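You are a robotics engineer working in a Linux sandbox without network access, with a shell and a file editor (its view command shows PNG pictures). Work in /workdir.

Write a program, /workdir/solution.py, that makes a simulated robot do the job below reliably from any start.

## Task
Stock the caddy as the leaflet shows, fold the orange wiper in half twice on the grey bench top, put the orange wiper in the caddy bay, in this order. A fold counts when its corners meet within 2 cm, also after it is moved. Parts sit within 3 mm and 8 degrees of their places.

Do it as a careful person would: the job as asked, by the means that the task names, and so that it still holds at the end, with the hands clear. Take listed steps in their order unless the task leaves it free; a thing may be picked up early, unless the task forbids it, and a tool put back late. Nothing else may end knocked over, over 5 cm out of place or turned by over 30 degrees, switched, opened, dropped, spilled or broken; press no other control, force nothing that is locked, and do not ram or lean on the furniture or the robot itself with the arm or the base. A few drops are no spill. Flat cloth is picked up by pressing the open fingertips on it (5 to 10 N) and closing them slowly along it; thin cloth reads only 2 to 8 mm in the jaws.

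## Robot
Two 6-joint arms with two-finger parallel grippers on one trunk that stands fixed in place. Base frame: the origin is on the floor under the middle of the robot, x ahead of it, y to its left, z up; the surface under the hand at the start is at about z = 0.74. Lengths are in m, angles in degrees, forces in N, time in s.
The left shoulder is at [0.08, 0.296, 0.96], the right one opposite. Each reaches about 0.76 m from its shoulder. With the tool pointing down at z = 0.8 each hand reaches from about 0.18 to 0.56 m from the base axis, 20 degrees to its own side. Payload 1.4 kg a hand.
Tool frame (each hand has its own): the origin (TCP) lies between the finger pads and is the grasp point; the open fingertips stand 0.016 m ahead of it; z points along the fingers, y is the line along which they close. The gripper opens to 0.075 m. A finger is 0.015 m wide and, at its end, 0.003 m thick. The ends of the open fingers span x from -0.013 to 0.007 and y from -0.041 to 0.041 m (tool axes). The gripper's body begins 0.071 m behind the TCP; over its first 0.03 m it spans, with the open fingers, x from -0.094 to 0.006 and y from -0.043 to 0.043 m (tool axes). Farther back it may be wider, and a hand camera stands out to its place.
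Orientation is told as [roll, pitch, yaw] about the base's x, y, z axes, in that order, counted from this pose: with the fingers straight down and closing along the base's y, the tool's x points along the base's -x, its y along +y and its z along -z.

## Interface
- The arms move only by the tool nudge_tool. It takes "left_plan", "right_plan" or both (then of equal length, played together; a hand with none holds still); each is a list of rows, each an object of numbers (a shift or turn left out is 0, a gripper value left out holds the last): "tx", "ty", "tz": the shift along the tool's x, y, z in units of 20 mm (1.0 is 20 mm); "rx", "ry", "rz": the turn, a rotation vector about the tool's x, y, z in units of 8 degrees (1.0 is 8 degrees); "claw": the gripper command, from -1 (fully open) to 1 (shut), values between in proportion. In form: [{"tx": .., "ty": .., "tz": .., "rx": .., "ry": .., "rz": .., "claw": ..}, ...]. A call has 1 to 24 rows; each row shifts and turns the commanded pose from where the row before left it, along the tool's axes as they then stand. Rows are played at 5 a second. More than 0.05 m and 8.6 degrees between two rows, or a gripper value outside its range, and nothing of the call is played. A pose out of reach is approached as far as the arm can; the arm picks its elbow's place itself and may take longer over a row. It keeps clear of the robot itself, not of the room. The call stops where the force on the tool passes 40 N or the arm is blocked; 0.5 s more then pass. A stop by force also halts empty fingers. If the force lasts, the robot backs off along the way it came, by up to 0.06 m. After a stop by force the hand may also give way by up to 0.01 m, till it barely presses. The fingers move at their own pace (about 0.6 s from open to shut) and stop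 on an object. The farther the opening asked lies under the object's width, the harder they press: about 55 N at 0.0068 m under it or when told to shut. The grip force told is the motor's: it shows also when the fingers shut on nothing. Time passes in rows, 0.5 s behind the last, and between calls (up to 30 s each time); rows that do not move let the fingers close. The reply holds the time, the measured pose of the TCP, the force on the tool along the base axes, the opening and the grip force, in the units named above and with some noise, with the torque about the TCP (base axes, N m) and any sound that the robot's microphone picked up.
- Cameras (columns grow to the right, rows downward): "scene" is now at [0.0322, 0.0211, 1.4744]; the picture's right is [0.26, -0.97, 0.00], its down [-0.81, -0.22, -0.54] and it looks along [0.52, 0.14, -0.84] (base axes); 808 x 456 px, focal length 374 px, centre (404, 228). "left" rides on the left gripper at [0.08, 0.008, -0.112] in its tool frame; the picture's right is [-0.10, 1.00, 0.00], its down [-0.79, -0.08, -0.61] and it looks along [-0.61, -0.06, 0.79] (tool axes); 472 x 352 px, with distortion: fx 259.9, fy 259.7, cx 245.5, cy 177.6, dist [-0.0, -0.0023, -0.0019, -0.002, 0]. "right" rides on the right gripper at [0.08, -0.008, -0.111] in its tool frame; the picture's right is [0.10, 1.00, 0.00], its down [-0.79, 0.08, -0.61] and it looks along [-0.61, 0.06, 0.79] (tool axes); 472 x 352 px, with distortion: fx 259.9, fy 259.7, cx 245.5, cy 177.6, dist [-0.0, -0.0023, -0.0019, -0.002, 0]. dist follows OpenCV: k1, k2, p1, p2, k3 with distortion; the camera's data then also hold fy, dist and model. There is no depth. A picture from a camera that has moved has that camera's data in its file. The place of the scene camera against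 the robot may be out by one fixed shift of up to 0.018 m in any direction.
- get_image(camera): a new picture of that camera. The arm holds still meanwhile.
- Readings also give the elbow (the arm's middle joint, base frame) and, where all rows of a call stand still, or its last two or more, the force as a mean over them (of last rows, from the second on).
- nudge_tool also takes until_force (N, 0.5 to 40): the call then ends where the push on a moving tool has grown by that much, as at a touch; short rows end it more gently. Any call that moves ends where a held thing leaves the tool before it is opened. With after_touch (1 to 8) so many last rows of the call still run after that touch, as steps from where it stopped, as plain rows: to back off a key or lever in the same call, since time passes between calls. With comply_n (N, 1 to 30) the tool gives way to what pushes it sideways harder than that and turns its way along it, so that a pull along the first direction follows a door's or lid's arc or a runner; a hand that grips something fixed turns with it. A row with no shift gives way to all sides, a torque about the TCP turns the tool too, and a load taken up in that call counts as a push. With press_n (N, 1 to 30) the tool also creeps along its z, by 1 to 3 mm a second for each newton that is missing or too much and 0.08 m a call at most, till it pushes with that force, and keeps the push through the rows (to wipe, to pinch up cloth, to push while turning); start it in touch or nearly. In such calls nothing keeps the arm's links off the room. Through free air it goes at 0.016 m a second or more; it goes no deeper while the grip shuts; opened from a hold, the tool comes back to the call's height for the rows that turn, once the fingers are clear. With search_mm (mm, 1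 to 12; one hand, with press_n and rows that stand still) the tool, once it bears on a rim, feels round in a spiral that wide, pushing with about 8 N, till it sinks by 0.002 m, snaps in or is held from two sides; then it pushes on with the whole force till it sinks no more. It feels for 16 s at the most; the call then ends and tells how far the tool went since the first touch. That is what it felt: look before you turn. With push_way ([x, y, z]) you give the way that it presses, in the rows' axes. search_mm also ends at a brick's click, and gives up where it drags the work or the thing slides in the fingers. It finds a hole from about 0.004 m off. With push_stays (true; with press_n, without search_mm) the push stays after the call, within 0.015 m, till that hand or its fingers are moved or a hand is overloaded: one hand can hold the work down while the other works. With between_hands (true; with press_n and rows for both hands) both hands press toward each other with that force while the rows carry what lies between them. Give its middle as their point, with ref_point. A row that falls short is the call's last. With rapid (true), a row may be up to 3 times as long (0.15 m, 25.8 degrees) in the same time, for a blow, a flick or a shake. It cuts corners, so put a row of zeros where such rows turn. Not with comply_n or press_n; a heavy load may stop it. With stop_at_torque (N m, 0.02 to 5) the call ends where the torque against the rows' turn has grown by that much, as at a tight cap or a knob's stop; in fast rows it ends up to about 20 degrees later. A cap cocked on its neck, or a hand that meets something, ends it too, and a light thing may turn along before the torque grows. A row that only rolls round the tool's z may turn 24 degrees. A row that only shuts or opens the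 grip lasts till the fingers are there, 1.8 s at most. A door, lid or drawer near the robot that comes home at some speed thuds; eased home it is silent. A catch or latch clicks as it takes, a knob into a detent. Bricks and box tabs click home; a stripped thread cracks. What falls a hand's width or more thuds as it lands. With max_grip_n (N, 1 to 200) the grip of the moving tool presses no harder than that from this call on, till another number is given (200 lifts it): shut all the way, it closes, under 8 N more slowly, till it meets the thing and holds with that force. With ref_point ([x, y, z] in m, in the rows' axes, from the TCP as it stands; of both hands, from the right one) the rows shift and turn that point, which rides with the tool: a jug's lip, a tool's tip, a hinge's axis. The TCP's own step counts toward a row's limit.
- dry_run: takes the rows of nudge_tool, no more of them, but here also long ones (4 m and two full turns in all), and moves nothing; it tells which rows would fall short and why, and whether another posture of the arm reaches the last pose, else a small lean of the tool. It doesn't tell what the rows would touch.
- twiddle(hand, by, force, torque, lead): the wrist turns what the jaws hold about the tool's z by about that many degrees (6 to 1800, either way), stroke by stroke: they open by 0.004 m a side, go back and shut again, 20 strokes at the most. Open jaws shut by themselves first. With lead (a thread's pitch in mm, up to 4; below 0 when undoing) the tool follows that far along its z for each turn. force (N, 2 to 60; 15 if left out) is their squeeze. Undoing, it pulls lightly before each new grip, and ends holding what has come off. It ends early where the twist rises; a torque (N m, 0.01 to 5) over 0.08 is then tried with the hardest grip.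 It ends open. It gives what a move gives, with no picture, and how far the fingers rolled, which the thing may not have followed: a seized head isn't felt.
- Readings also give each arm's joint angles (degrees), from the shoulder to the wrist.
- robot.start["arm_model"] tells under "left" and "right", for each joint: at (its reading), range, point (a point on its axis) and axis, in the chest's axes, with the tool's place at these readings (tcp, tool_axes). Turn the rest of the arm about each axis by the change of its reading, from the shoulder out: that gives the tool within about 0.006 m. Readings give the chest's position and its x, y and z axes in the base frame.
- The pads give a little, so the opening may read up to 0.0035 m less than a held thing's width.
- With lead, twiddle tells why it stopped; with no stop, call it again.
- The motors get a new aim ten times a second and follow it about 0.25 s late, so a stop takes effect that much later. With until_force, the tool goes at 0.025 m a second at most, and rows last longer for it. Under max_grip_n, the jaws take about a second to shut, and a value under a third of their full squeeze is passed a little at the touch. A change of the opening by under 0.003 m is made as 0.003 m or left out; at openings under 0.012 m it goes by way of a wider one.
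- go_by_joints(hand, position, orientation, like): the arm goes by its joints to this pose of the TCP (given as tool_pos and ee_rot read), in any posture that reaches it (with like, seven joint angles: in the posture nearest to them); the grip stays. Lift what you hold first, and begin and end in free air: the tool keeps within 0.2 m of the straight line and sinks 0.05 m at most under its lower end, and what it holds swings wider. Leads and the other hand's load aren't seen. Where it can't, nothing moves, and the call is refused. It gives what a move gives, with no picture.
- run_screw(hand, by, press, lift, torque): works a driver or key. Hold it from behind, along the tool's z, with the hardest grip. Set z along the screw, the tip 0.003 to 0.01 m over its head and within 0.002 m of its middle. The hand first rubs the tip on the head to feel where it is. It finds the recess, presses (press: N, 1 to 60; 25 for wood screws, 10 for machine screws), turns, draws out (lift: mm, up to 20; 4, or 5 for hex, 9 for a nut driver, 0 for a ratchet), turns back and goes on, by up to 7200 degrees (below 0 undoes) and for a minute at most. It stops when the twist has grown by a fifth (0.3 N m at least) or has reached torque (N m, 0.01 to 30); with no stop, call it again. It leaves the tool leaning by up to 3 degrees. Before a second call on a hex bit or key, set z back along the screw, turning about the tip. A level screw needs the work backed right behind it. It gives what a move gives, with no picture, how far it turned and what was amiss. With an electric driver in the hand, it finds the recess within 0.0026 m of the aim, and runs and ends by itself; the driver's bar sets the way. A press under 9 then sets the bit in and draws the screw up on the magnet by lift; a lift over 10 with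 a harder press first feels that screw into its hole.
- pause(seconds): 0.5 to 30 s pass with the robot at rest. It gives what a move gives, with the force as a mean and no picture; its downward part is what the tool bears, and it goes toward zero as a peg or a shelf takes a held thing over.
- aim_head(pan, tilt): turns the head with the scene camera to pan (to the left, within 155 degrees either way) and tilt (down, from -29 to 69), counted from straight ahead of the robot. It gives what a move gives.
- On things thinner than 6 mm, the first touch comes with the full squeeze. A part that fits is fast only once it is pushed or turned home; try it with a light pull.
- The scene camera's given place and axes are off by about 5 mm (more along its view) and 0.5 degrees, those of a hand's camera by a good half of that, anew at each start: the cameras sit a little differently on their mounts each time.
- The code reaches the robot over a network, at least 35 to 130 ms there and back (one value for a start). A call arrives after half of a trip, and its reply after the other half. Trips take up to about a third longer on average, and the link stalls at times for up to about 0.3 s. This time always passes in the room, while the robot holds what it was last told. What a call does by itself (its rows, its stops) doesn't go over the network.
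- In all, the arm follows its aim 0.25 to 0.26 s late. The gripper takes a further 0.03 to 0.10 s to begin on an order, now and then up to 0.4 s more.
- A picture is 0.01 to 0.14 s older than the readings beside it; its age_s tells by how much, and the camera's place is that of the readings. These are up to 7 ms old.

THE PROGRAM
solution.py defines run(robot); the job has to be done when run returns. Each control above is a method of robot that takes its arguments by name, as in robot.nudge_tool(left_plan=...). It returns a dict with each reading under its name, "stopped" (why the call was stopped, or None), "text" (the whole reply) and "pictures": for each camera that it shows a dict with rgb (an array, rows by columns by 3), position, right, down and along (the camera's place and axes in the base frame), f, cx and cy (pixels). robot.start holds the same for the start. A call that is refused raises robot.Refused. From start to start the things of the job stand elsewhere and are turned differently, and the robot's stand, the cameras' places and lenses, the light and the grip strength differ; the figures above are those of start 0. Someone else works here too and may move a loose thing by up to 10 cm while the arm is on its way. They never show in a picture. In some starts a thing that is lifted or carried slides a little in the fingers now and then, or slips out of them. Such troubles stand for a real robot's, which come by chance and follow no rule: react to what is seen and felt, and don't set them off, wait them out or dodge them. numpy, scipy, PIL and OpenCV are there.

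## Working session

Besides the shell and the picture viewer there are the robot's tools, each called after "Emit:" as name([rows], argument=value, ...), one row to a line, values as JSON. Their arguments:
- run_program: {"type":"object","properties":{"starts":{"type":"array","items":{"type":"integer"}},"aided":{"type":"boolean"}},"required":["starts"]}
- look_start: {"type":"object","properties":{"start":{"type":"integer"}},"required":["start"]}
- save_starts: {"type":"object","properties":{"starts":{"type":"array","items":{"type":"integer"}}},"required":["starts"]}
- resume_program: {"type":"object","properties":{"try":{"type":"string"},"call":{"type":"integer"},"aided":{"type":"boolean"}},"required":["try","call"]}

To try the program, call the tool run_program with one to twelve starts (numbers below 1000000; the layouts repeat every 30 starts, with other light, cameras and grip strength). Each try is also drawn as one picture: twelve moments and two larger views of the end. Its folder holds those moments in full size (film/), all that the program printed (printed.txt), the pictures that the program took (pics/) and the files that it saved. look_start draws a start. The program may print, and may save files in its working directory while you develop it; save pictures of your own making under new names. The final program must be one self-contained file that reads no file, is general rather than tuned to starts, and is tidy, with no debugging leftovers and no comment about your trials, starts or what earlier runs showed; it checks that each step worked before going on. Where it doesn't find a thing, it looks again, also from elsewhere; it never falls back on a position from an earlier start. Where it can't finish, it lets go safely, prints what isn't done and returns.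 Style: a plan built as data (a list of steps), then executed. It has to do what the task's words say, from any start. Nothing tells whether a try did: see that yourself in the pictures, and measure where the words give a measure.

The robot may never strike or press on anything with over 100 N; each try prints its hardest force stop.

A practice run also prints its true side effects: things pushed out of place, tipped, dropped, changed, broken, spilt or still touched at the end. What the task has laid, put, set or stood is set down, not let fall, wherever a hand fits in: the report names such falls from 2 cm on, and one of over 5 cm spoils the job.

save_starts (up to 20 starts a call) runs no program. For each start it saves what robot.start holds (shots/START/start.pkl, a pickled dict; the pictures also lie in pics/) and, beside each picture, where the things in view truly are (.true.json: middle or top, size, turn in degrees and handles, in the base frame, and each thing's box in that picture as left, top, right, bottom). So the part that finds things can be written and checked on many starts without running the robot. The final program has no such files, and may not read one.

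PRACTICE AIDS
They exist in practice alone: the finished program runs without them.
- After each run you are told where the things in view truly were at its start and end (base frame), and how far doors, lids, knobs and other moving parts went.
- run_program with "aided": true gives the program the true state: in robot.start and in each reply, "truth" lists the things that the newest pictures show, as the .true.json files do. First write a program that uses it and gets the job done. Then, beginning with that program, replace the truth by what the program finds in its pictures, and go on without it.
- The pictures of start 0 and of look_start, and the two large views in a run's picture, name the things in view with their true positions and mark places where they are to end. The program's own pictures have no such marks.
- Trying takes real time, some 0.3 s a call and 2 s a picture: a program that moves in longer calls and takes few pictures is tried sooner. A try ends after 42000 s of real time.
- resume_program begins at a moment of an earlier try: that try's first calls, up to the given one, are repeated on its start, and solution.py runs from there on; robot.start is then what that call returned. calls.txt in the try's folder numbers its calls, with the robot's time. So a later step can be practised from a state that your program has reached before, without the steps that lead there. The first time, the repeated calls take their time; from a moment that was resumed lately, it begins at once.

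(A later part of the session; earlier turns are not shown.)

```bash
cd /workdir/dev; cat dbg.py; cat full.py top.py | head -70
```

```text
# ---- dev only
import pickle as _pk, time as _time, os as _os
np.set_printoptions(precision=4, suppress=True, linewidth=200)
class _D: n=0; t0=_time.time(); truth={}; calls=0; time=0; on=True; last=None; tag=''
def dbg(*a):
    if _D.on: print(f'[{_time.time()-_D.t0:.0f}s c{_D.calls} t{_D.time}]',*a,file=open('log.txt','a'))
    else: print(*a)
def dbg_move(rig,hand,reply,options):
    arm=rig.arms[hand]
    print(f'c{_D.calls} t{reply["time"]}',hand,'at',arm.point,'off',np.round((arm.read[:3,3]-pose_at(hand,arm.aim)[:3,3])*1e3,1),np.round(arm.angles-arm.aim,2),'F',arm.force,'open',arm.opening,options,reply['stopped'],
          [l for l in reply['text'].split('\n') if not l.startswith(('left_','right_','time:','chest','head pan')) and 'joints allow' not in l],file=open('moves.txt','a'))
def dbg_view(rig,camera,view):
    view.n=_D.n; d=dict(vars(view)); d['rgb']=np.clip(np.round(view.rgb),0,255).astype(np.uint8)
    view.n=_D.n
    _pk.dump(dict(view=d,cam=camera,truth=_D.truth,calls=_D.calls),open(f'v{_D.n:03d}_{camera}.pkl','wb')); _D.n+=1
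def dbg_save(name,**k):
    if _D.on: _pk.dump(k,open(f's{_D.n:03d}_{name}.pkl','wb'))
def dbg_img(name,im):
    if _D.on: cv2.imwrite(f'i{_D.n:03d}_{name}.png',np.clip(im,0,255).astype(np.uint8)[...,::-1])
class Rec:
    def __init__(s,r):
        s._r=r; s.start=r.start; s.Refused=r.Refused; s._t(r.start)
    def _t(s,rep):
        _D.last=rep; _D.time=rep.get('time',_D.time)
        _D.truth={**_D.truth,**{t['name']:t for t in rep.get('truth') or []}}
    def __getattr__(s,n):
        def f(**k):
            rep=getattr(s._r,n)(**k); _D.calls+=1; s._t(rep); return rep
        return f
def load_view(f):
    d=_pk.load(open(f,'rb')); v=View.__new__(View); v.arms_in_view=[]; vars(v).update(d['view']); v.rgb=v.rgb.astype(np.float32); v.truth=d['truth']; v.cam=d['cam']; v.calls=d['calls']; v.n=f[-14:]
    if int(f.split('/')[-2].split('_')[0])<=136 and v.tool is not None: v.pose=shifted(v.pose,-0.001*UP); v.tool=shifted(v.tool,-0.001*UP)
    return v
def start_sig(robot):
    p=robot.start['pictures']; return tuple(np.round(np.r_[p['scene']['position'],robot.start['head pan, tilt']],3).tolist())
def dev_setup(robot,park=True):
    rig=Rig(robot); sig=start_sig(robot) if {'left','scene'}<=set(robot.start.get('pictures',{})) else None
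    if park:
        rig.swing({h:park_pose(h) for h in SIDE}); rig.take(robot.aim_head(pan=0,tilt=57))
    if sig in _CAL or (sig is None and _USE):
        c=_CAL[sig or _USE]
        for h,a in rig.arms.items(): a.errors,a.camera_error=map(np.array,c['arms'][h])
        rig.scene_error=np.array(c['scene']); caddy=np.array(c['caddy'])
    else:
        view=rig.look('scene'); seen=find_caddy(view)
        caddy=calibrate(rig,find_room(view,rig.arms))
        rig.scene_error=fit_scene_camera(view,caddy,seen)
    dbg_save('cal',sig=sig,caddy=caddy,arms={h:(a.errors,a.camera_error) for h,a in rig.arms.items()},scene=rig.scene_error)
    _D.caddy=caddy
    return rig,caddy
def mine(points): return np.array(points)
def W(tag=''):
    if 'orange wiper' not in _D.truth: return
    w=_D.truth['orange wiper']; c=mine(w['own_corners']); tag=='_' or dbg('wiper',tag,np.round(c,3).tolist(),w['lies_open'],w['top_z'],'sides',np.round(np.linalg.norm(c-np.roll(c,1,0),axis=1),3)); return c
def dev_room(caddy,arms=None):
    cx,cy=caddy[:2,3]
    lx,ly=_D.truth['leaflet']['centre'][:2] if 'leaflet' in _D.truth else (cx+0.35,cy-0.08)
    return Room(arms or {h:Arm(h) for h in SIDE},caddy,cx-0.19,cy+0.385,pose_of([lx,ly,BENCH_Z])@turn_about_z(_D.truth['leaflet']['yaw']+90 if 'leaflet' in _D.truth else 0)@small_motion([-0.097,0,0,0,np.radians(LEAFLET_LEAN),0]),{**{k:Part(k,at_height(carry(caddy,k.socket),BAY_Z)) for k in KINDS},**{k.name:Part(k,at_height(_D.truth[k.name]['centre'],BENCH_Z)) for k in KINDS if k.name in _D.truth}})
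def FE(tag):
    c=W(tag)
    if c is None: return
    d=lambda i,j:np.linalg.norm(c[i]-c[j]); dbg(tag,'fold1 err',np.round(min([d(0,1),d(2,3)],[d(0,3),d(1,2)],key=max),4),'all',round(max(d(i,j) for i in range(4) for j in range(i)),4))
def survey(rig,tag):
    o=Outline(rig.look('scene')); dbg('#',tag,round(o.area,4)); dbg('tips',[(np.round(c.point[:2],3).tolist(),round(c.angle),c.lengths.tolist(),round(float(c.blunt),3)) for c in o.corners]); FE('# '+tag); return o
def SE(tag):
    c=W(tag)
    if c is None: return
    pairs=min([(0,1),(3,2)],[(0,3),(1,2)],key=lambda ps:max(np.linalg.norm(c[i]-c[j]) for i,j in ps))
    u=unit(at_height(c[list(pairs[0])].mean(0)-c[list(pairs[1])].mean(0),0)); u*=np.sign(u[0]); w=np.cross(u,UP)
    dbg('strip errors (along, out)',[(np.round(c[i,:2],3).tolist(),np.round(1e3*np.array([(c[i]-c[j])@u,(c[i]-c[j])@w,c[i,2]-c[j,2]])).tolist()) for i,j in pairs])

def true_of(room,kind):
    t=_D.truth.get(kind.name); c=_D.truth.get('care caddy')
    if not t or not c: return None
    M=getattr(_D,'M',None)
    if M is None: M=_D.M=_D.caddy@np.linalg.inv(caddy_pose(*c['centre'][:2],c['yaw']+90))
    return carry(M,t['centre']),t['tilt']
def dbg_part(tag,view,room,part,*a):
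    t=true_of(room,part.kind)
    dbg(tag,getattr(view,'n',''),part.kind.name,np.round(a,2),*(() if t is None else ('err',np.round(1e3*(part.middle-t[0]),1),'tilt',round(part.tilt,1),t[1])))

def dbg_sink(tag,rig,room,seat):
    a=rig.arms['left']; p=room.held.moved(a.pose); t=true_of(room,seat.kind); fw=unit(np.cross(UP,a.pose[:3,1]))*-1; R=np.array([fw,np.cross(UP,fw),UP])
    dbg(tag,seat.kind.name[:6],'est',np.round(1e3*R@(p.foot-seat.foot),1),*(() if t is None else ('true',np.round(1e3*R@(t[0]-seat.kind.seat(_D.caddy).middle),1),'tilt',t[1])),'F',np.round(R@a.force,1),'lean',round(np.degrees(np.arccos(-a.pose[2,2]))))
def order_corners(c):
    """ids of the true corners: L1 L2 R2 R1, from the flat cloth"""
    near=np.argsort(c[:,0])[:2]; far=np.argsort(c[:,0])[2:]; nl,nr=sorted(near,key=lambda k:-c[k,1]); fl,fr=sorted(far,key=lambda k:-c[k,1]); _D.ids=[fl,nl,nr,fr]
def fmt(p): return '('+','.join(f'{1e3*x:.0f}' for x in p)+')'
def ST(tag):
    c=W('_')
    if c is None or not hasattr(_D,'ids'): return
    c=c[_D.ids]
    if np.linalg.norm(c[0]-c[3])>0.2: dbg('ST',tag,'L',fmt(c[1]-c[0]),'R',fmt(c[2]-c[3]))
    else: dbg('ST',tag,*[fmt(p) for p in c[1:]-c[0]],'all',round(1e3*pdist(c).max()))
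def dbg_plies(hem,z,tops,shifts,worst,room):
    c=W('_'); n=_D.n-len(tops)
    if c is None or not hasattr(_D,'ids'): dbg('PLIES',n,round(1e3*worst),{h:fmt(s[:2]) for h,s in shifts.items()}); return
    c=c[_D.ids]; T={'left':c[1],'right':c[2]} if len(tops)==2 else {'left':c[3]}; L={'left':c[0],'right':c[3]}
    dbg('PLIES',n,'worst',round(1e3*worst),*[f'{h[0]}: shift {fmt(shifts[h][:2])} toperr {fmt((tops[h]-T[h])[:2])} lowerr {fmt((room.lowest[h]-L[h])[:2])}' for h in tops]); ST('look')
    dbg_save('plies',hem={h:at_height(p,z) for h,p in hem.corners.items()},lower=L,top=T,all=c,z=z,views={h:n+k for k,h in enumerate(tops)})
def dbg_apart(room,outline,top,tip):
    c=W('_'); n=_D.n-1; low=room.lowest.get('left'); hem=Hem.near(outline)
    if c is None or not hasattr(_D,'ids'): dbg('APART',n,'tip',fmt((tip-top)[:2]),'low',low is not None and fmt((low-top)[:2])); return
    c=c[_D.ids]; dbg('APART',n,'tip',fmt((tip-top)[:2]),'low',low is not None and fmt((low-top)[:2]),'toperr',fmt((top-c[3])[:2]),'true',*[fmt(p) for p in c[:3]-c[3]],'all',round(1e3*pdist(c).max()))
    dbg_save('stack',view=n,all=c,corner=hem.corners['left'],ways=np.array([hem.inward,hem.along]),top=top,tip=tip,low=low)
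def dbg_behind(view,places):
    c=W('_'); dbg('BEHIND',view.n,round(float(view.sample(view.project(places), wiper_cover(view)).mean()),2),'' if c is None or not hasattr(_D,'ids') else np.round(1e3*(c[_D.ids,2]-BENCH_Z)))
def dbg_flat():
    c=W('flat')
    if c is not None: order_corners(c)
def dbg_survey(o):
    dbg('#',_D.tag,round(o.area,4),'view',_D.n-1); FE('# '+_D.tag)
    if _D.tag!='spread': ST(_D.tag)
def dbg_trouble(e):
    import traceback
    dbg('TROUBLE',_D.tag,e)
    if not isinstance(e,Trouble): dbg('CRASH',traceback.format_exc())
_TAGS={'spread the wiper out':'spread','fold the wiper in half':'fold1','bring the corners together':'align','fold the wiper in half again':'fold2','put the wiper into the bay':'stow'}
class TimeUp(Exception): pass
def dbg_step(step,rig,room):
    _D.tag=_TAGS.get(step.name,step.name.replace('put the ','').replace(' into its socket','').replace(' ','_'))
    if _D.time>getattr(_D,'until',1e9) and (_D.tag=='spread' or _D.time>_D.until+250): raise TimeUp()
def dbg_result(step,room,ok):
    dbg('RESULT',room.goes[-1].replace(' ','') if _D.tag=='spread' and room.goes else _D.tag,ok)
import sys,glob,pickle,numpy as np,cv2
from lib import *
# full.py cols scale RUN:n,n : whole pictures upright with true corners
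cols=int(sys.argv[1]); S=float(sys.argv[2]); ims=[]
for a in sys.argv[3:]:
    R,ns=a.split(':'); fs=sorted(glob.glob(f'../runs/{R}v*.pkl' if R.endswith('/') else f'../runs/{R}/v*.pkl'))
    for n in ns.split(','):
        if int(n)>=len(fs): continue
        n=max(min(int(n),len(fs)-1),-len(fs)); v=load_view(fs[int(n)]); im=v.rgb; w=v.truth.get('orange wiper'); c=v.project(np.array(w['own_corners'])) if w else []
        if v.cam=='scene':
            m=v.project(np.array(w['centre'])).astype(int); im=cv2.resize(cv2.getRectSubPix(im,(236,176),tuple(map(float,m))),(472,352),interpolation=cv2.INTER_CUBIC); c=(c-m+[118,88])*2
        else: im=im[::-1,::-1]; c=np.array([471,351])-c if w else []
        im=cv2.resize(np.ascontiguousarray(im),None,fx=S,fy=S,interpolation=cv2.INTER_CUBIC); im=np.clip(im*1.2,0,255).astype(np.uint8)[...,::-1].copy(); cv2.putText(im,fs[int(n)].split('/')[-1][:-4],(2,14),0,0.5,(0,255,0))
        for k,p in enumerate(c): cv2.circle(im,tuple(int(x*S) for x in p),2,[(255,0,0),(0,255,0),(255,255,0),(255,0,255)][k],-1)
        ims.append(im)
while len(ims)%cols: ims.append(ims[0]*0)
cv2.imwrite('../view/v.png',np.vstack([np.hstack(ims[i:i+cols]) for i in range(0,len(ims),cols)]))
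"""top.py cols RUN:call ... : top-down rectified scene pictures (latest before the call) with the true corners"""
import sys,glob
from lib import *
ims=[]
for a in sys.argv[2:]:
    run,call=a.split(':'); fs=sorted(glob.glob(f'../runs/{run}/v*_scene.pkl')); v=[v for v in map(load_view,fs) if v.calls<=int(call)][-1]
    c=np.array(v.truth['orange wiper']['own_corners']); m=c.mean(0); o=Outline(v); m=o.middle; ch=Chart(m[:2]-0.21,m[:2]+0.21,0.0012)
    im=np.ascontiguousarray(np.clip(v.sample(v.project(ch.points(WIPER_Z)))*1.15,0,255).astype(np.uint8)[::-1,::-1,::-1])
    for p in c:
        q=((m[:2]+0.21-p[:2])/0.0012).astype(int); cv2.circle(im,(int(q[1]),int(q[0])),3,(255,0,0),-1); cv2.putText(im,str(round(1e3*(p[2]-BENCH_Z))),(int(q[1])+4,int(q[0])),0,0.4,(255,0,0))
    cv2.putText(im,a,(3,12),0,0.45,(0,255,0)); ims.append(im[:350,:350])
n=int(sys.argv[1]); ims+=[ims[0]*0]*(-len(ims)%n)
cv2.imwrite('../view/v.png',np.vstack([np.hstack(ims[k:k+n]) for k in range(0,len(ims),n)]))
```

```bash
cd /workdir/runs; for R in 170_start* 168_start* 169_start*; do grep -E "ST (fold2|closed|down|stow|patted|taking)|closed \[" $R/log.txt | awk -v r=$R '{ $1="";$3=""; print r, $0}' | grep -B7 "ST stow" | grep -E "ST (fold2|stow|down)|closed \[" | cut -c1-110 ; done | head -90; cat /workdir/dev/e11.py | head -40
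```

```text
170_start1  c216  ST fold2 (1,-2,2) (2,8,3) (4,-4,6) all 13
170_start1  c227  wiper closed [[0.307, -0.112, 0.809], [0.306, -0.11, 0.764], [0.305, -0.109, 0.77], [0.309, 
170_start1  c227  closed [0.0061]
170_start1  c235  ST down (-2,1,5) (3,1,10) (2,8,45) all 46
170_start1  c239  ST stow (5,-4,14) (-2,4,15) (-1,-1,29) all 29
170_start1  c248  ST stow (6,-2,3) (-6,5,0) (1,4,4) all 14
170_start10  c181  ST fold2 (3,-6,2) (-15,-8,4) (-8,-4,5) all 18
170_start10  c191  wiper closed [[0.343, -0.161, 0.78], [0.35, -0.165, 0.772], [0.353, -0.164, 0.772], [0.339,
170_start10  c191  closed [0.0067]
170_start10  c199  ST down (3,1,1) (-10,3,6) (-6,5,8) all 14
170_start10  c203  ST stow (-1,0,1) (-17,12,6) (-17,18,16) all 29
170_start10  c212  ST stow (2,-2,-7) (-13,14,-4) (-16,24,2) all 33
170_start10  c475  ST fold2 (-5,-3,1) (-6,9,-1) (8,-2,6) all 19
170_start10  c487  wiper closed [[0.338, -0.128, 0.768], [0.337, -0.129, 0.78], [0.345, -0.127, 0.783], [0.341
170_start10  c487  closed [0.0065]
170_start10  c495  ST down (-4,7,4) (-5,7,17) (3,8,19) all 21
170_start10  c499  ST stow (-7,0,1) (-13,6,6) (0,12,21) all 24
170_start10  c506  ST stow (-7,3,1) (-14,7,0) (0,11,10) all 18
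170_start15  c515  ST fold2 (-9,-3,0) (-21,2,4) (-16,-20,12) all 28
170_start15  c526  wiper closed [[0.294, -0.102, 0.773], [0.306, -0.113, 0.763], [0.313, -0.114, 0.762], [0.3,
170_start15  c526  closed [0.0046]
170_start15  c534  ST down (-7,1,1) (-18,13,10) (-12,7,32) all 35
170_start15  c538  ST stow (-7,0,0) (-21,12,2) (-18,-5,28) all 34
170_start15  c546  ST stow (-7,4,0) (-20,17,0) (-20,0,14) all 26
170_start2  c220  ST fold2 (-4,0,4) (-11,7,8) (8,-13,30) all 35
170_start2  c232  wiper closed [[0.306, -0.121, 0.777], [0.302, -0.129, 0.765], [0.301, -0.14, 0.76], [0.304, 
170_start2  c232  closed [0.0068]
170_start2  c240  ST down (0,12,2) (3,22,13) (2,19,42) all 46
170_start2  c244  ST stow (-1,9,2) (-2,26,2) (-6,23,16) all 29
170_start2  c252  ST stow (-6,11,4) (-8,26,2) (-8,26,12) all 30
170_start22  c435  ST fold2 (-17,21,0) (-11,-3,5) (-18,23,4) all 29
170_start22  c446  wiper closed [[0.311, -0.134, 0.78], [0.315, -0.139, 0.762], [0.311, -0.134, 0.77], [0.307,
170_start22  c446  closed [0.0076]
170_start22  c454  ST down (-6,6,7) (-10,10,19) (-5,9,16) all 24
170_start22  c458  ST stow (-1,21,0) (-8,16,6) (-1,36,16) all 39
170_start22  c467  ST stow (-6,20,1) (-8,18,3) (-3,31,6) all 32
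170_start25  c211  ST fold2 (3,-6,10) (19,11,6) (16,-16,14) all 28
170_start25  c224  wiper closed [[0.308, -0.157, 0.763], [0.302, -0.145, 0.769], [0.302, -0.155, 0.773], [0.31
170_start25  c224  closed [0.0062]
170_start25  c232  ST down (-2,9,-5) (3,-3,-11) (20,6,21) all 37
170_start25  c236  ST stow (-2,13,3) (15,30,-3) (15,-12,35) all 57
170_start25  c244  ST stow (2,18,4) (23,37,-4) (19,-4,28) all 52
170_start25  c436  ST fold2 (8,3,9) (-6,-6,9) (-6,-12,13) all 21
170_start25  c447  wiper closed [[0.292, -0.126, 0.784], [0.302, -0.141, 0.779], [0.299, -0.135, 0.77], [0.292
170_start25  c447  closed [0.0049]
170_start25  c455  ST down (5,-6,8) (-5,8,15) (7,-9,41) all 43
170_start25  c459  ST stow (13,1,12) (-2,11,17) (-2,4,32) all 32
170_start25  c467  ST stow (11,8,3) (-6,9,6) (-8,8,14) all 22
170_start3  c207  ST fold2 (-4,1,6) (-2,-7,12) (3,-15,11) all 19
170_start3  c217  wiper closed [[0.347, -0.073, 0.778], [0.357, -0.08, 0.761], [0.355, -0.073, 0.782], [0.349,
170_start3  c217  closed [0.0048]
170_start3  c225  ST down (-11,9,15) (-9,11,14) (-3,10,19) all 22
170_start3  c229  ST stow (-7,11,19) (-8,16,16) (-1,12,24) all 27
170_start3  c237  ST stow (-5,20,4) (-7,22,5) (3,21,5) all 24
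170_start8  c325  ST fold2 (3,-4,-14) (63,-45,-10) (1,-7,-9) all 78
170_start8  c335  wiper closed [[0.379, -0.088, 0.78], [0.422, -0.095, 0.768], [0.36, -0.095, 0.797], [0.363, 
170_start8  c335  closed [0.0042]
170_start8  c343  ST down (17,-7,10) (61,-17,2) (-2,-10,28) all 69
170_start8  c347  ST stow (10,-7,3) (76,-25,5) (0,-21,14) all 80
170_start8  c354  ST stow (7,-8,3) (78,-26,7) (0,-21,15) all 83
170_start9  c156  ST fold2 (1,-2,2) (-7,-11,8) (-5,-18,9) all 21
170_start9  c168  wiper closed [[0.296, -0.137, 0.798], [0.309, -0.141, 0.759], [0.307, -0.142, 0.784], [0.3, 
170_start9  c168  closed [0.0066]
170_start9  c176  ST down (-1,1,25) (-9,9,32) (-13,8,39) all 42
170_start9  c180  ST stow (-2,0,2) (-9,4,13) (-9,3,16) all 19
170_start9  c187  ST stow (-3,-1,1) (-10,2,4) (-10,1,6) all 12
170_start9  c435  ST fold2 (3,5,3) (1,-1,5) (-2,-11,10) all 18
170_start9  c446  wiper closed [[0.302, -0.135, 0.775], [0.298, -0.134, 0.766], [0.303, -0.128, 0.808], [0.301
170_start9  c446  closed [0.0051]
170_start9  c454  ST down (4,2,10) (2,6,18) (5,11,42) all 44
170_start9  c458  ST stow (3,14,0) (-1,16,8) (0,14,23) all 27
170_start9  c465  ST stow (6,12,0) (1,11,1) (-3,4,9) all 15
168_start0  c192  closed [0.005]
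168_start0  c195  ST down (7,-64,3) (-2,-24,1) (9,-41,21) all 64
168_start0  c208  wiper closed [[0.289, -0.072, 0.761], [0.297, -0.074, 0.786], [0.28, -0.073, 0.783], [0.291,
168_start0  c208  closed [0.008]
168_start0  c216  ST down (1,-16,-6) (-9,4,21) (8,3,25) all 37
168_start0  c220  ST stow (1,-38,-1) (-11,-4,11) (3,-4,21) all 41
168_start10  c161  closed [0.0022]
168_start10  c164  ST down (-35,-20,1) (-33,-16,1) (-41,-41,4) all 58
168_start10  c176  wiper closed [[0.298, -0.145, 0.773], [0.345, -0.105, 0.742], [0.301, -0.152, 0.769], [0.3,
168_start10  c176  closed [0.004]
168_start10  c184  ST down L (-133,184,31) R (-7,7,7)
168_start10  c188  ST stow L (-134,200,10) R (-6,20,5)
168_start15  c225  wiper closed [[0.282, -0.152, 0.762], [0.289, -0.106, 0.741], [0.303, -0.4, 0.741], [0.308,
168_start15  c225  closed [0.0018, 0.002]
168_start15  c247  wiper closed [[0.28, -0.106, 0.757], [0.288, -0.104, 0.741], [0.32, -0.393, 0.757], [0.319,
168_start15  c247  closed [0.0022]
168_start15  c255  ST down (-6,0,11) (23,-7,24) (31,-26,36) all 54
168_start15  c259  ST fold2 (-7,1,7) (21,-5,21) (19,-6,29) all 35
def astride(rig,room,o,depth=0.028,lean=-20,opening=0.05,drift=0.008,weight=4.5,end=0.0,way=None,down=0.008,press=0,endlean=0):
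    edge=side_edge(Outline(o.view,z=room.floor(o.middle)+0.002),'left'); ahead=unit(edge.along+edge.inward); across=np.cross(UP,ahead)
    pinch=Pinch(at_height(edge.corners['left']+(depth-0.008)*ahead,room.floor(o.middle)),across,min(2*depth+0.016,0.074),drift*ahead,ahead,weight=weight)
    holds=choose_holds(room,{'left':[pinch]},rig.arms['right'].balls); hover_over(rig,room,holds,0.04)
    seen=sight_corner(rig,'left',edge); ST('taking')
    hold=close_on(rig,{'left':holds['left'].moved(pose_of(seen.middle-edge.middle))})['left']; rig.look('left'); ST('stage closed'); dbg('ST z',np.round(1e3*(W('_')[_D.ids,2]-BENCH_Z)))
    corner = at_height(carry(room.caddy, BAY_MIDDLE + [-HALF_SIDE / 2, HALF_SIDE / 2, 0]), BAY_Z); h=heading_of(room.caddy[:3,0])-45
    st=np.array(way or [(0.18,0.215),(0.18,0.165),(0.165,0.14),(0.135,0.115),(0.105,0.09),(0.075,0.065),(0.045,0.04),(0.02,0.022),(0.0,down)])
    track=corner+(st+[depth-0.008+drift+end,0])@[level(h),UP]
    carry_wiper(rig,room,{'left':track[0]},{'left':tool_axes(h,lean)}); rig.look('left'); ST('stage hang')
    lead_wiper(rig,room,{'left':track[1:6]},{'left':tool_axes(h,lean)},step=0.02)
    lead_wiper(rig,room,{'left':track[6:]},{'left':tool_axes(h,endlean)},step=0.02); rig.look('left'); ST('stage down')
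    rig.shift({'left':0*UP},jaws={'left':opening},rest=2); rig.look('left'); ST('stage open'); rig.shift({'left':0.05*UP},step=0.012)
def poke(rig,room,o,d=0.04,weight=3.0,opening=0.0,spread=0.0):
    edge=side_edge(Outline(o.view,z=room.floor(o.middle)+0.004),'left'); ahead=unit(edge.along+edge.inward); tip=o.farthest(heading_of(-ahead))
    p=at_height(room.released+(d-0.028)*ahead,room.floor(o.middle)+0.006)
    holds=choose_holds(room,{'left':[Pinch(p,np.cross(UP,ahead),max(opening,0.001),facing=ahead)]},rig.arms['right'].balls); h=holds['left']
    hover_over(rig,room,holds,0.045); rig.look('left')
    m=touch_down(rig,{'left':h.pose()},{'left':weight})['left']
    if spread: rig.press({'left':[shifted(h.pose(),m)]*5},{'left':[-weight*UP]*5},{'left':line(opening,spread,5)})
    lift_off(rig,{'left':weight},0.04); rig.look('left'); ST(f'poke {d,weight,opening,spread}')
def run(robot):
    k,pokes=ARGS
    rig,caddy=dev_setup(robot,False); rig.look('scene'); room=dev_room(caddy,rig.arms); _D.ids=IDS; _D.tag='start'
    astride(rig,room,look_over(rig,room),**k); room.released=tips(rig)['left']; _D.tag='stow'; o=look_over(rig,room)
    dbg('ST misfit',round(o.misfit(HALF_SIDE,HALF_SIDE),3),np.round(1e3*(carry(np.linalg.inv(room.caddy),o.frame)-BAY_MIDDLE)[:,:2]).tolist())
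    for p in pokes: poke(rig,room,o,*p)
```

```bash
cd /workdir/dev; cat src/25_things.py | head -110; cat t_reach.py; cat ed.py
```

```text
# ---------------------------------------------------------------- the caddy and its parts

CADDY_HALF = np.array([0.15, 0.10])
BAY_Z, DECK_Z, RIM_Z = BENCH_Z + 0.004, BENCH_Z + 0.023, BENCH_Z + 0.024
BAY_MIDDLE, BAY_HALF = np.array([-0.05, 0.0, 0.0]), 0.096

# How the parts' paints look beside a bench top of (128, 128, 128).
PAINTS = {
    "orange": (160, 94, 36), "blue": (50, 77, 132), "yellow": (175, 138, 33), "white": (200, 190, 181),
    "pink": (145, 90, 106), "brown": (106, 72, 47), "green": (24, 78, 38), "black": (44, 44, 44),
    "red": (118, 25, 21), "purple": (80, 52, 107), "gold": (140, 110, 46), "beige": (155, 143, 122),
    "lens": (143, 160, 164),
}


@dataclass(frozen=True)
class Kind:
    """A part as the leaflet shows it: the step it goes in at, its socket and its shape.

    The shape lists height, radius (both in mm) and the paint of the band that ends there,
    from the foot up; the body's straight side is its first band after the foot's taper.
    """

    name: str
    step: int
    row: int
    column: int
    ring: float
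    shape: tuple
    label: tuple = (0, 0)

    @property
    def socket(self):
        """The socket's mouth in the caddy's frame."""
        return np.array([(0.121, 0.072)[self.row], 0.037 * (2 - self.column), DECK_Z])

    @cached_property
    def heights(self):
        return np.array([band[0] for band in self.shape]) / 1000

    @cached_property
    def radii(self):
        return np.array([band[1] for band in self.shape]) / 1000

    @property
    def paint(self):
        return self.shape[2][2]

    @property
    def radius(self):
        return self.radii[2]

    @property
    def length(self):
        return self.heights[-1]

    @property
    def shoulder(self):
        return self.heights[self.radii >= self.radius].max()

    def seat(self, caddy):
        return Part(self, at_height(carry(caddy, self.socket), BAY_Z), seated=True)

    def radius_at(self, heights):
        return np.interp(heights, self.heights, self.radii)


def body(paint, radius, height):
    return (0, radius - 1.5, None), (1.5, radius, paint), (height, radius, paint)


def brush(handle, bristles):
    return body(handle, 10, 49) + ((55, 7, handle), (62, 6.8, None), (80, 8.5, bristles), (82, 6.5, bristles),
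                                   (82, 0, bristles))


def gauge(paint):
    return body(paint, 8, 45) + ((48, 5, paint), (48, 2.8, paint), (65, 2.8, None), (65, 0, None))


KINDS = [
    Kind("oil bottle", 2, 0, 0, 0.0168, body("orange", 15, 54) + (
        (62, 8.3, "orange"), (69, 8.3, "red"), (73, 2.8, "red"), (88, 1.2, "red"), (88, 0, "red")), (22, 43)),
    Kind("spirit bottle", 2, 0, 1, 0.0158, body("blue", 14, 56) + (
        (63, 8, "blue"), (75, 8, "white"), (75, 0, "white")), (22, 43)),
    Kind("grease pot", 2, 0, 2, 0.0158, body("yellow", 14, 40) + (
        (40, 14.5, "yellow"), (49, 14.5, "yellow"), (49, 0, "yellow")), (19, 37)),
    Kind("polish bottle", 3, 0, 3, 0.0147, body("white", 13, 51) + (
        (57, 8, "white"), (69, 8, "black"), (69, 0, "black")), (22, 42)),
    Kind("swab tube", 3, 0, 4, 0.0127, body("pink", 11, 71) + (
        (71, 11.5, "pink"), (80, 11.5, "white"), (80, 0, "white")), (28, 50)),
    Kind("brass brush", 4, 1, 0, 0.0117, brush("brown", "gold")),
    Kind("go gauge", 4, 1, 1, 0.0097, gauge("green")),
    Kind("loupe", 4, 1, 2, 0.0137, body("black", 12, 40) + ((42, 11, "black"), (42, 0, "lens"))),
    Kind("no-go gauge", 5, 1, 3, 0.0097, gauge("red")),
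    Kind("bristle brush", 5, 1, 4, 0.0118, brush("purple", "beige")),
]


@dataclass
class Part:
    """Where a part is: the middle of its foot and the unit vector toward its top; sure if seen from close by."""

    kind: Kind
    foot: np.ndarray
    axis: np.ndarray = field(default_factory=UP.copy)
    seated: bool = False
    sure: bool = False

    @property
from lib import *
from lib import _D,_CAL
import glob
def setup(run,call):
    d=f'../runs/{run}'; c=_pk.load(open(glob.glob(d+'/s*_cal.pkl')[0],'rb')) if 0 else __import__('pickle').load(open(glob.glob(d+'/s*_cal.pkl')[0],'rb'))
    vs=[load_view(f) for f in sorted(glob.glob(d+'/v*_scene.pkl'))]; v=[v for v in vs if v.calls<=call][-1]; _D.truth=v.truth
    room=dev_room(c['caddy']); return room,v
def why(room,hand,pinch):
    for heading in wrapped(heading_of(pinch.way)+np.array([-90,90])):
        if pinch.facing@level(heading)<0: continue
        for lean in range(-30,56,10):
            h=Hold(replace(pinch,facing=level(heading)),heading,lean); P=np.array([h.pose(),h.pose(0),shifted(h.pose(),0.04*UP)])
            fits=room.arms[hand].reaches(P[:,:3,3],P[:,:3,:3],0.012,5); cl=[room.clearance(balls_at(hand,p,pinch.opening*(k!=1))) for k,p in enumerate(P)]
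            tw=wrapped(heading_of(P[:,:3,1])-90-heading_of(P[:,:3,3]-arm_root(hand)))
            print(hand,np.round(pinch.place[:2],3),round(heading),lean,fits,np.round(cl,3),np.round(tw))
if __name__=='__main__':
  for run,call in (('168_start15',262),('168_start3',229)):
    room,v=setup(run,call); e=side_edge(Outline(v,z=BENCH_Z+0.002),'left'); print(run,room.caddy[:2,3],room.front)
    why(room,'left',gather(e.corners['left']+STOW_GAP*e.along,e.inward,e.along,4))
  room,v=setup('168_start2',112); hem=Hem.near(Outline(v)); print(room.caddy[:2,3])
  for h,p in corner_pleats(hem,hem.corners).items(): why(room,h,p[0])
def sub(f,a,b,n=1):
    f='src/'+f if '/' not in f else f
    s=open(f).read(); assert a in s,(f,a); open(f,'w').write(s.replace(a,b) if n==0 else s.replace(a,b,n))
def between(f,a,b,new):
    f='src/'+f if '/' not in f else f
    s=open(f).read(); i=s.index(a); j=s.index(b,i) if b else len(s); open(f,'w').write(s[:i]+new+s[j:])
W,H,S,F,R,ST,SV='60_wiper.py','62_handling.py','64_spreading.py','66_folding.py','90_run.py','50_stocking.py','45_survey.py'
```

```bash
cd /workdir/dev; cat src/40_room.py
```

```text
# ---------------------------------------------------------------- keeping clear

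# Balls along an arm: shares of shoulder, elbow and the two wrist points, and the radius.
ARM_BALLS = np.array([(0, 1 - s, s, 0, 0.045) for s in np.linspace(0, 1.06, 6)] + [(0, 0, 0.3, 0.7, 0.042)])
WRIST_MOTOR = 0.055, 0.03
TRUNK = (-0.3, -0.44, 0.825), (0.166, 0.44, 0.94)
# The leaflet's frame stands in the middle of its lower edge and leans back with it.
LEAFLET_LEAN, LEAFLET_BOX = 35.0, ((0, -0.215, -0.02), (0.3, 0.215, 0.33))
TWEAKS = np.array(list(product(range(-70, 71, 10), range(-70, 71, 10), (-30, 0, 30))), float)


def other(hand):
    return "left" if hand == "right" else "right"


def box_distance(points, low, high):
    outside = np.maximum(np.subtract(low, points), points - high)
    return np.linalg.norm(np.maximum(outside, 0), axis=-1) + np.minimum(outside.max(-1), 0)


def arm_balls(hand, points, axes, opening):
    """Middles and radii of balls that fill hand and arm at these tool points and axes."""
    balls = hand_balls(hand, opening)
    joints = arm_points(hand, solve_arm(hand, points, axes)[0])
    root, _, first, second = np.moveaxis(joints, -2, 0)
    motor = second + WRIST_MOTOR[0] * unit(np.cross(second - first, np.cross(UP, root - arm_root(hand))))
    middles = [points[..., None, :] + balls[:, :3] @ np.swapaxes(axes, -1, -2), ARM_BALLS[:, :4] @ joints, motor[..., None, :]]
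    return np.concatenate(middles, -2), np.r_[balls[:, 3], ARM_BALLS[:, 4], WRIST_MOTOR[1]]


def balls_at(hand, pose, opening=0.04):
    return arm_balls(hand, pose[:3, 3], pose[:3, :3], opening)


def balls_apart(balls, others):
    """The least gap between an arm in many postures and the other one, with the berth that the robot keeps."""
    (middles, radii), (other_middles, other_radii) = balls, others
    berth = np.select([radii > 0.04, radii > 0.025], [0.02, 0.008])
    gaps = (cdist(middles.reshape(-1, 3), other_middles) - other_radii - berth).min(1)
    return (gaps.reshape(middles.shape[:-1]) - radii - berth).min(-1)


@dataclass
class Room:
    """The arms, and what stands on and around the bench."""

    arms: dict
    caddy: np.ndarray
    front: float
    wall: float
    leaflet: np.ndarray
    parts: dict = field(default_factory=dict)
    held: Part = None
    last_hold: np.ndarray = field(default_factory=lambda: at_height(arm_root(PART_HAND) + 0.15 * level(0), BENCH_Z))
    just_surveyed: bool = True
    wiper: "Outline" = None
    goes: list = field(default_factory=list)
    trailed: float = None
    lowest: dict = field(default_factory=dict)

    def shift_caddy(self, caddy):
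        self.caddy = caddy
        self.parts |= {kind: replace(part, foot=kind.seat(caddy).foot) for kind, part in self.parts.items() if part.seated}

    def floor(self, points):
        """The height of what lies under points: the bench, the bay's floor or the rest of the caddy."""
        local = carry(np.linalg.inv(self.caddy), points)[..., :2]
        in_bay, on_caddy = (np.abs(local - BAY_MIDDLE[:2]) < BAY_HALF).all(-1), (np.abs(local) < CADDY_HALF).all(-1)
        return np.select([in_bay, on_caddy], [BAY_Z, DECK_Z], BENCH_Z)

    def distance(self, points, but=None):
        """How far points are from everything other than the bench top."""
        local = carry(np.linalg.inv(self.caddy), points)
        outer = box_distance(local, np.r_[-CADDY_HALF, 0], np.r_[CADDY_HALF, RIM_Z])
        bay = box_distance(local - BAY_MIDDLE, (-BAY_HALF, -BAY_HALF, 0), (BAY_HALF, BAY_HALF, 2))
        gaps = [np.maximum(outer, -bay), self.wall - points[..., 1], box_distance(points, *TRUNK),
                box_distance(carry(np.linalg.inv(self.leaflet), points), *LEAFLET_BOX)]
        return np.min(gaps + [part.distance(points) for kind, part in self.parts.items() if kind != but], 0)

    def clearance(self, balls, but=None):
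        """The least gap that balls leave; the fingers' small ones may come down to the bench."""
        middles, radii = balls
        above = np.where(radii > 0.0075, middles[..., 2] - BENCH_Z, np.inf)
        return (np.minimum(self.distance(middles, but), above) - radii).min(-1)


def crowding(gaps, wanted):
    """A cost that is nothing at the wanted gap and steep toward no gap."""
    return 30 * (np.maximum(wanted - gaps, 0) / wanted) ** 2 + 300 * (gaps < 0.15 * wanted)


def plan_track(room, hand, wishes, others, opening, free_end, berth, stiffness):
    """Poses that keep the wished fingertip places, turned as little as reach and clearance need.

    The first wish is where the hand is; others lists the other arm's balls at each wish.
    stiffness tells how much a turn about each of the base's axes counts.
    """
    arm, balls = room.arms[hand], [balls_at(hand, wish, opening) for wish in wishes[1:]]
    if (all(arm.reaches(wish[:3, 3], wish[:3, :3], 0.012 + 0.016 * free_end) for wish in wishes[1:])
            and min(map(room.clearance, balls)) > 0.02 + berth and min(map(balls_apart, balls, others[1:])) > 0.035 + 2 * berth):
        return wishes[1:]
    turns = Rotation.from_rotvec(TWEAKS, degrees=True).as_matrix()
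    changes = cdist(TWEAKS, TWEAKS, "sqeuclidean") / 20**2
    sizes = TWEAKS**2 @ stiffness / 35**2
    total, layers = np.where(sizes > 0, np.inf, 0), []
    for wish, beside in zip(wishes[1:], others[1:]):
        axes = turns @ wish[:3, :3]
        points = tip_of(wish) - tip_in(axes)
        fits, spare = arm.reaches(points, axes), arm.leeway(points, axes)[0]
        costs = sizes + 2000 + 5000 * np.maximum(0.012 - spare, 0)
        if fits.any():
            balls = arm_balls(hand, points[fits], axes[fits], opening)
            costs[fits] = (sizes[fits] + crowding(room.clearance(balls), 0.02 + berth)
                           + crowding(balls_apart(balls, beside) - 0.01, 0.025 + 2 * berth))
        through = total[:, None] + changes
        layers.append((through.argmin(0), points, axes))
        total = through.min(0) + costs
    choice, track = (total + 300 * np.maximum(0.028 - spare, 0)).argmin() if free_end else sizes.argmin(), []
    dbg('track', hand, len(wishes), round(total[choice], 1))  #dbg
    for before, points, axes in reversed(layers):
        track.insert(0, pose_of(points[choice], axes[choice]))
        choice = before[choice]
    return track


def plan_tracks(rig, room, wishes, jaws, *how):
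    """Tracks for one hand or both through equally many wished poses."""
    count = len(next(iter(wishes.values())))
    tracks = {hand: [arm.pose] + list(wishes.get(hand, [arm.pose] * count)) for hand, arm in rig.arms.items()}
    for hand in wishes:
        beside = [balls_at(other(hand), pose) for pose in tracks[other(hand)]]
        widest = max(rig.arms[hand].opening, jaws.get(hand, 0))
        tracks[hand][1:] = plan_track(room, hand, tracks[hand], beside, widest, *how)
    balls = {hand: [balls_at(hand, pose, rig.arms[hand].opening) for pose in track] for hand, track in tracks.items()}
    for gaps in [list(map(balls_apart, *balls.values()))] + [list(map(room.clearance, balls[hand])) for hand in wishes]:
        if min(gaps) < min(gaps[0] - 0.003, 0.0):
            dbg('gaps', np.round(gaps, 3))  #dbg
            raise Trouble("there is no free way for the arms")
    return {hand: tracks[hand][1:] for hand in wishes}


def follow(rig, room, wishes, free_end=True, stiffness=(1, 1, 1), **options):
    """Take hands through wished poses; where the robot refuses a posture, go on with a wider berth."""
    for berth in (0.0, 0.015, 0.03):
        tracks = plan_tracks(rig, room, wishes, options.get("jaws", {}), free_end, berth, stiffness)
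        stopped = rig.move(tracks, **options)
        if stopped != "out of reach":
            break
        done = np.argmin(sum(cdist([tip_of(pose) for pose in way], [tip_of(rig.arms[hand].pose)])
                             for hand, way in wishes.items()))
        wishes = {hand: way[done:] for hand, way in wishes.items()}
    if stopped or max(gap(rig.arms[hand].pose, track[-1])[0] for hand, track in tracks.items()) > 0.045:
        raise Trouble(f"a move was cut short ({stopped or 'out of reach'})")


def heading_for(hand, pose):
    """The tool's heading if it were stood upright, counted from the way that its arm points."""
    x, z = pose[:3, 0], pose[:3, 2]
    radial = heading_of(pose[:3, 3] - arm_root(hand))
    return radial + wrapped(heading_of(-x - x[2] / (1 - z[2]) * (z - UP)) - radial)


def turning(hand, start, end, share):
    """Axes part of the way between two poses, going round by the side that the wrist allows."""
    first, last = heading_for(hand, start), heading_for(hand, end)
    untwisted = blend(start @ turn_about_z(first), end @ turn_about_z(last), share)
    return (untwisted @ turn_about_z(-first - share * (last - first)))[:3, :3]


def tip_in(axes):
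    """The point between the fingertips' rear edges, at the height of their lowest point, from the TCP."""
    return axes @ (FINGER_END + [0.007, 0, 0]) - UP * 0.015 * np.maximum(axes[..., 2:, 0], 0)


def tip_of(pose):
    return pose[:3, 3] + tip_in(pose[:3, :3])


def at_tip(tip, axes):
    return pose_of(tip - tip_in(axes), axes)


def arch(hand, start, end, height, count=8):
    """Wished poses that rise to a height, cross over and come down."""
    first, last = tip_of(start), tip_of(end)
    tops = [at_height(tip, max(tip[2], height)) for tip in (first, last)]
    shares = np.linspace(0, 1, count - 1)
    return [at_tip(tops[0] + share * (tops[1] - tops[0]), turning(hand, start, end, share)) for share in shares] + [end]


def travel(rig, room, goals, height=BENCH_Z + 0.13, **options):
    """Take hands to poses: over an arch of a height, or directly where they are close by."""
    gaps = np.array([gap(rig.arms[hand].pose, goal) for hand, goal in goals.items()])
    close_by = (gaps < (0.06, 50)).all()
    ways = {hand: arch(hand, rig.arms[hand].pose, goal, 0 if close_by else height, 3 if close_by else 8) for hand, goal in goals.items()}
    follow(rig, room, ways, free_end=False, **options)
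```

```bash
cd /workdir/dev; cat > e12.py <<'EOF'
def stow2(rig,room,outline,hand='left',roll=55,opening=0.02,end=0.055,low=0.016,depth=0.06,gapc=0.018,back=None):
    GATHERS[4]=(depth,)+GATHERS[4][1:]
    edge = side_edge(Outline(outline.view, z=room.floor(outline.middle) + 0.002), "left")
    axes, inset = take_edge(rig, room, hand, edge, gapc, 4)
    ST('closed'); dbg('ST z',np.round(1e3*(W('_')[_D.ids,2]-tips(rig)[hand][2])),rig.arms[hand].opening)
    corner = at_height(carry(room.caddy, BAY_MIDDLE + [-HALF_SIDE / 2, -HALF_SIDE / 2, 0]), BAY_Z)
    place = Hem.running(corner, heading_of(room.caddy[:3, 0]), HALF_SIDE)
    axes = rolled(axes, 0, heading_of(place.along) - heading_of(edge.along))
    way = [([(0.15, 0.19, 0.1)], (-20, 0, 0)),
            ([(0.15, 0.145, 0.1), (0.142, 0.122, 0.09), (0.125, 0.1, 0.072), (0.105, 0.078, 0.052), (0.086, 0.056, 0.034)], (-40, 0, 0)),
            ([(end+0.014, 0.036, 0.016), (end, low, 0)], (-roll, 0, 0))]
    for stations, angles in way:
        track = place.corners["left"] + inset * place.along + np.array(stations) @ [place.inward, UP, place.along]
        if stations is way[0][0]:
            carry_wiper(rig, room, {hand: track[0]}, {hand: rolled(axes, *angles)}, stiffness=hinged(place.along))
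        else:
            lead_wiper(rig, room, {hand: track}, {hand: rolled(axes, *angles)}, stiffness=hinged(place.along), step=0.02)
        rig.look(hand); ST('stage')
    dbg('ST tool z',rig.arms[hand].pose[:3,2])
    rig.look(hand); ST('down')
    _, across, ahead = rig.arms[hand].pose[:3, :3].T
    rig.shift({hand: opening / 2 * across * np.sign(across[2])}, jaws={hand: opening}, rest=2); rig.look(hand); ST('open')
    if back is None: rig.shift({hand: -0.06 * ahead}, step=0.012)
    else:
        rig.shift({hand: -back[0]*place.inward+back[1]*UP}, step=0.012); rig.look(hand); ST('back'); rig.shift({hand: 0.04*UP}, step=0.012)
    rig.look(hand); ST('off')
    room.lowest = {}; _D.tag='stow'
    o=look_over(rig, room); dbg('ST frame',np.round(1e3*(carry(np.linalg.inv(room.caddy),o.frame)-BAY_MIDDLE)[:,:2]).tolist())
    pat_corners(rig, room, o, ["right"], 4)
def run(robot):
    rig,caddy=dev_setup(robot,False); rig.look('scene'); room=dev_room(caddy,rig.arms); _D.ids=IDS; _D.tag='start'
    stow2(rig,room,look_over(rig,room),**ARGS)
EOF
cat > E.sh <<'EOF'
#!/bin/bash
# E.sh n : ST lines of the last n runs
cd /workdir/runs; for R in $(ls -d [0-9]*_start* | sort -n | tail -${1:-1}); do echo "== $R"; grep -E "\] (ST|TROUBLE|Trace|APART)|Error|Trouble" $R/log.txt | sed -E 's/^\[[0-9]+s (c[0-9]+) t[0-9.]+\] (ST )?/\1 /' | cut -c1-150; done
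EOF
chmod +x E.sh; python3 X.py e12.py "dict(hand='left')" 170_start10 183
```

```text
(no output)
```

Emit:
resume_program(try="170_start10", call=183, aided=true)

```text
start 10: the program ran to its end; ended at 362 s after 33 calls; force stops 0; side effects: none; picture: runs/175_start10/film.png
truly, at the start (base frame, m): oil bottle middle [0.657, 0.218, 0.784], turned -141.0 degrees; spirit bottle middle [0.432, 0.379, 0.778], turned 60.0 degrees; grease pot middle [0.621, 0.282, 0.764], turned 175.0 degrees; polish bottle middle [0.462, 0.266, 0.774], turned -141.0 degrees; brass brush middle [0.516, 0.292, 0.781], turned -58.0 degrees; go gauge middle [0.35, 0.187, 0.773], turned -100.0 degrees; loupe middle [0.541, 0.198, 0.761], turned 136.0 degrees; no-go gauge middle [0.447, 0.313, 0.773], turned -69.0 degrees; bristle brush middle [0.448, 0.192, 0.781], turned -62.0 degrees; orange wiper middle [0.545, -0.233, 0.762], its own corners [[0.55, -0.249, 0.741], [0.5, -0.331, 0.749], [0.569, -0.22, 0.741], [0.552, -0.126, 0.741]], 21% lying open; grey bench top top [0.648, -0.16, 0.74], turned -90.0 degrees; caddy bay top [0.448, 0.055, 0.744], turned -90.0 degrees; care caddy middle [0.498, 0.055, 0.752], turned -90.0 degrees
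truly, at the end (base frame, m): oil bottle middle [0.657, 0.218, 0.784], turned -141.0 degrees; spirit bottle middle [0.432, 0.379, 0.778], turned 60.0 degrees; grease pot middle [0.621, 0.282, 0.764], turned 175.0 degrees; polish bottle middle [0.462, 0.266, 0.774], turned -141.0 degrees; swab tube middle [0.716, 0.376, 0.78], turned 49.0 degrees; brass brush middle [0.516, 0.292, 0.781], turned -58.0 degrees; go gauge middle [0.35, 0.187, 0.773], turned -100.0 degrees; loupe middle [0.541, 0.198, 0.761], turned 136.0 degrees; no-go gauge middle [0.447, 0.313, 0.773], turned -69.0 degrees; bristle brush middle [0.448, 0.192, 0.781], turned -62.0 degrees; orange wiper middle [0.454, 0.059, 0.758], its own corners [[0.382, -0.022, 0.747], [0.384, 0.059, 0.768], [0.392, 0.041, 0.766], [0.381, -0.003, 0.759]], 22% lying open; caddy bay top [0.448, 0.055, 0.744], turned -90.0 degrees; care caddy middle [0.498, 0.055, 0.752], turned -90.0 degrees
```

```bash
cd /workdir/dev; ./E.sh 1
```

```text
== 175_start10
c3 start (3,-6,2) (-15,-8,4) (-8,-4,5) all 18
c5 taking (3,-6,2) (-15,-8,4) (-8,-4,5) all 18
c14 closed (1,2,7) (-11,11,8) (-15,11,26) all 32
c14 z [-3.  4.  5. 23.] 0.0053
c16 stage (2,1,8) (-10,10,10) (-14,8,27) all 31
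c18 stage (1,-4,8) (-11,3,14) (-15,-6,28) all 32
c20 stage (2,-5,8) (-10,2,15) (-14,-9,27) all 32
c20 tool z [ 0.2685  0.4085 -0.8724]
c21 down (2,-5,8) (-10,2,15) (-14,-9,27) all 32
c23 open (-1,-8,8) (-19,-11,13) (-22,-16,26) all 38
c25 off (10,-17,1) (-1,-64,-6) (0,-83,-23) all 86
c27 stow (10,-17,1) (-1,-64,-6) (0,-83,-23) all 86
c27 frame [[-77.0, -65.0], [66.0, -71.0], [99.0, 67.0], [-18.0, 81.0]]
c33 patted (8,-18,-2) (-3,-62,-9) (-2,-81,-21) all 84
```

```bash
cd /workdir/dev; python3 X.py e12.py "dict(hand='right',roll=60,opening=0.016)" 170_start10 183
```

```text
(no output)
```

Emit:
resume_program(try="170_start10", call=183, aided=true)

```text
start 10: the program ran to its end; ended at 364 s after 35 calls; force stops 0; side effects: none; picture: runs/176_start10/film.png
truly, at the start (base frame, m): oil bottle middle [0.657, 0.218, 0.784], turned -141.0 degrees; spirit bottle middle [0.432, 0.379, 0.778], turned 60.0 degrees; grease pot middle [0.621, 0.282, 0.764], turned 175.0 degrees; polish bottle middle [0.462, 0.266, 0.774], turned -141.0 degrees; brass brush middle [0.516, 0.292, 0.781], turned -58.0 degrees; go gauge middle [0.35, 0.187, 0.773], turned -100.0 degrees; loupe middle [0.541, 0.198, 0.761], turned 136.0 degrees; no-go gauge middle [0.447, 0.313, 0.773], turned -69.0 degrees; bristle brush middle [0.448, 0.192, 0.781], turned -62.0 degrees; orange wiper middle [0.545, -0.233, 0.762], its own corners [[0.55, -0.249, 0.741], [0.5, -0.331, 0.749], [0.569, -0.22, 0.741], [0.552, -0.126, 0.741]], 21% lying open; grey bench top top [0.648, -0.16, 0.74], turned -90.0 degrees; caddy bay top [0.448, 0.055, 0.744], turned -90.0 degrees; care caddy middle [0.498, 0.055, 0.752], turned -90.0 degrees
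truly, at the end (base frame, m): oil bottle middle [0.657, 0.218, 0.784], turned -141.0 degrees; spirit bottle middle [0.432, 0.379, 0.778], turned 60.0 degrees; grease pot middle [0.621, 0.282, 0.764], turned 175.0 degrees; polish bottle middle [0.462, 0.266, 0.774], turned -141.0 degrees; swab tube middle [0.716, 0.376, 0.78], turned 49.0 degrees; brass brush middle [0.516, 0.292, 0.781], turned -58.0 degrees; go gauge middle [0.35, 0.187, 0.773], turned -100.0 degrees; loupe middle [0.541, 0.198, 0.761], turned 136.0 degrees; no-go gauge middle [0.447, 0.313, 0.773], turned -69.0 degrees; bristle brush middle [0.448, 0.192, 0.781], turned -62.0 degrees; orange wiper middle [0.364, -0.06, 0.755], its own corners [[0.313, -0.036, 0.75], [0.325, -0.003, 0.741], [0.317, 0.02, 0.741], [0.31, -0.038, 0.752]], 27% lying open; grey bench top top [0.648, -0.16, 0.74], turned -90.0 degrees; caddy bay top [0.448, 0.055, 0.744], turned -90.0 degrees; care caddy middle [0.498, 0.055, 0.752], turned -90.0 degrees
```

```bash
cd /workdir/dev; ./E.sh 1; ls ../runs/176_start10/v*.pkl | wc -l;  python3 full.py 4 0.8 175_start10:7,8,9,10 176_start10:7,8,9,10
```

```text
== 176_start10
c3 start (3,-6,2) (-15,-8,4) (-8,-4,5) all 18
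c5 taking (3,-6,2) (-15,-8,4) (-8,-4,5) all 18
c14 closed (-5,1,9) (-22,1,16) (-17,3,15) all 27
c14 z [-1.  8. 15. 14.] 0.0085
c17 stage (-4,-11,2) (-20,-20,4) (-15,-20,6) all 29
c19 stage (-3,-9,7) (-19,-16,13) (-14,-16,15) all 28
c21 stage (-3,-9,7) (-19,-15,12) (-14,-15,15) all 27
c21 tool z [ 0.0035  0.6411 -0.7674]
c22 down (-3,-9,7) (-19,-15,12) (-14,-15,15) all 27
c24 open (-10,-8,6) (-25,-12,11) (-20,-12,13) all 30
c26 off (-10,-19,11) (-24,-23,16) (-21,-25,18) all 37
c28 stow (-8,22,0) (-18,-44,11) (-8,-39,9) all 68
c28 frame [[-166.0, -172.0], [-20.0, -205.0], [2.0, -35.0], [-144.0, -24.0]]
c35 patted (-8,23,0) (-15,-35,11) (-12,-33,9) all 59
13
```

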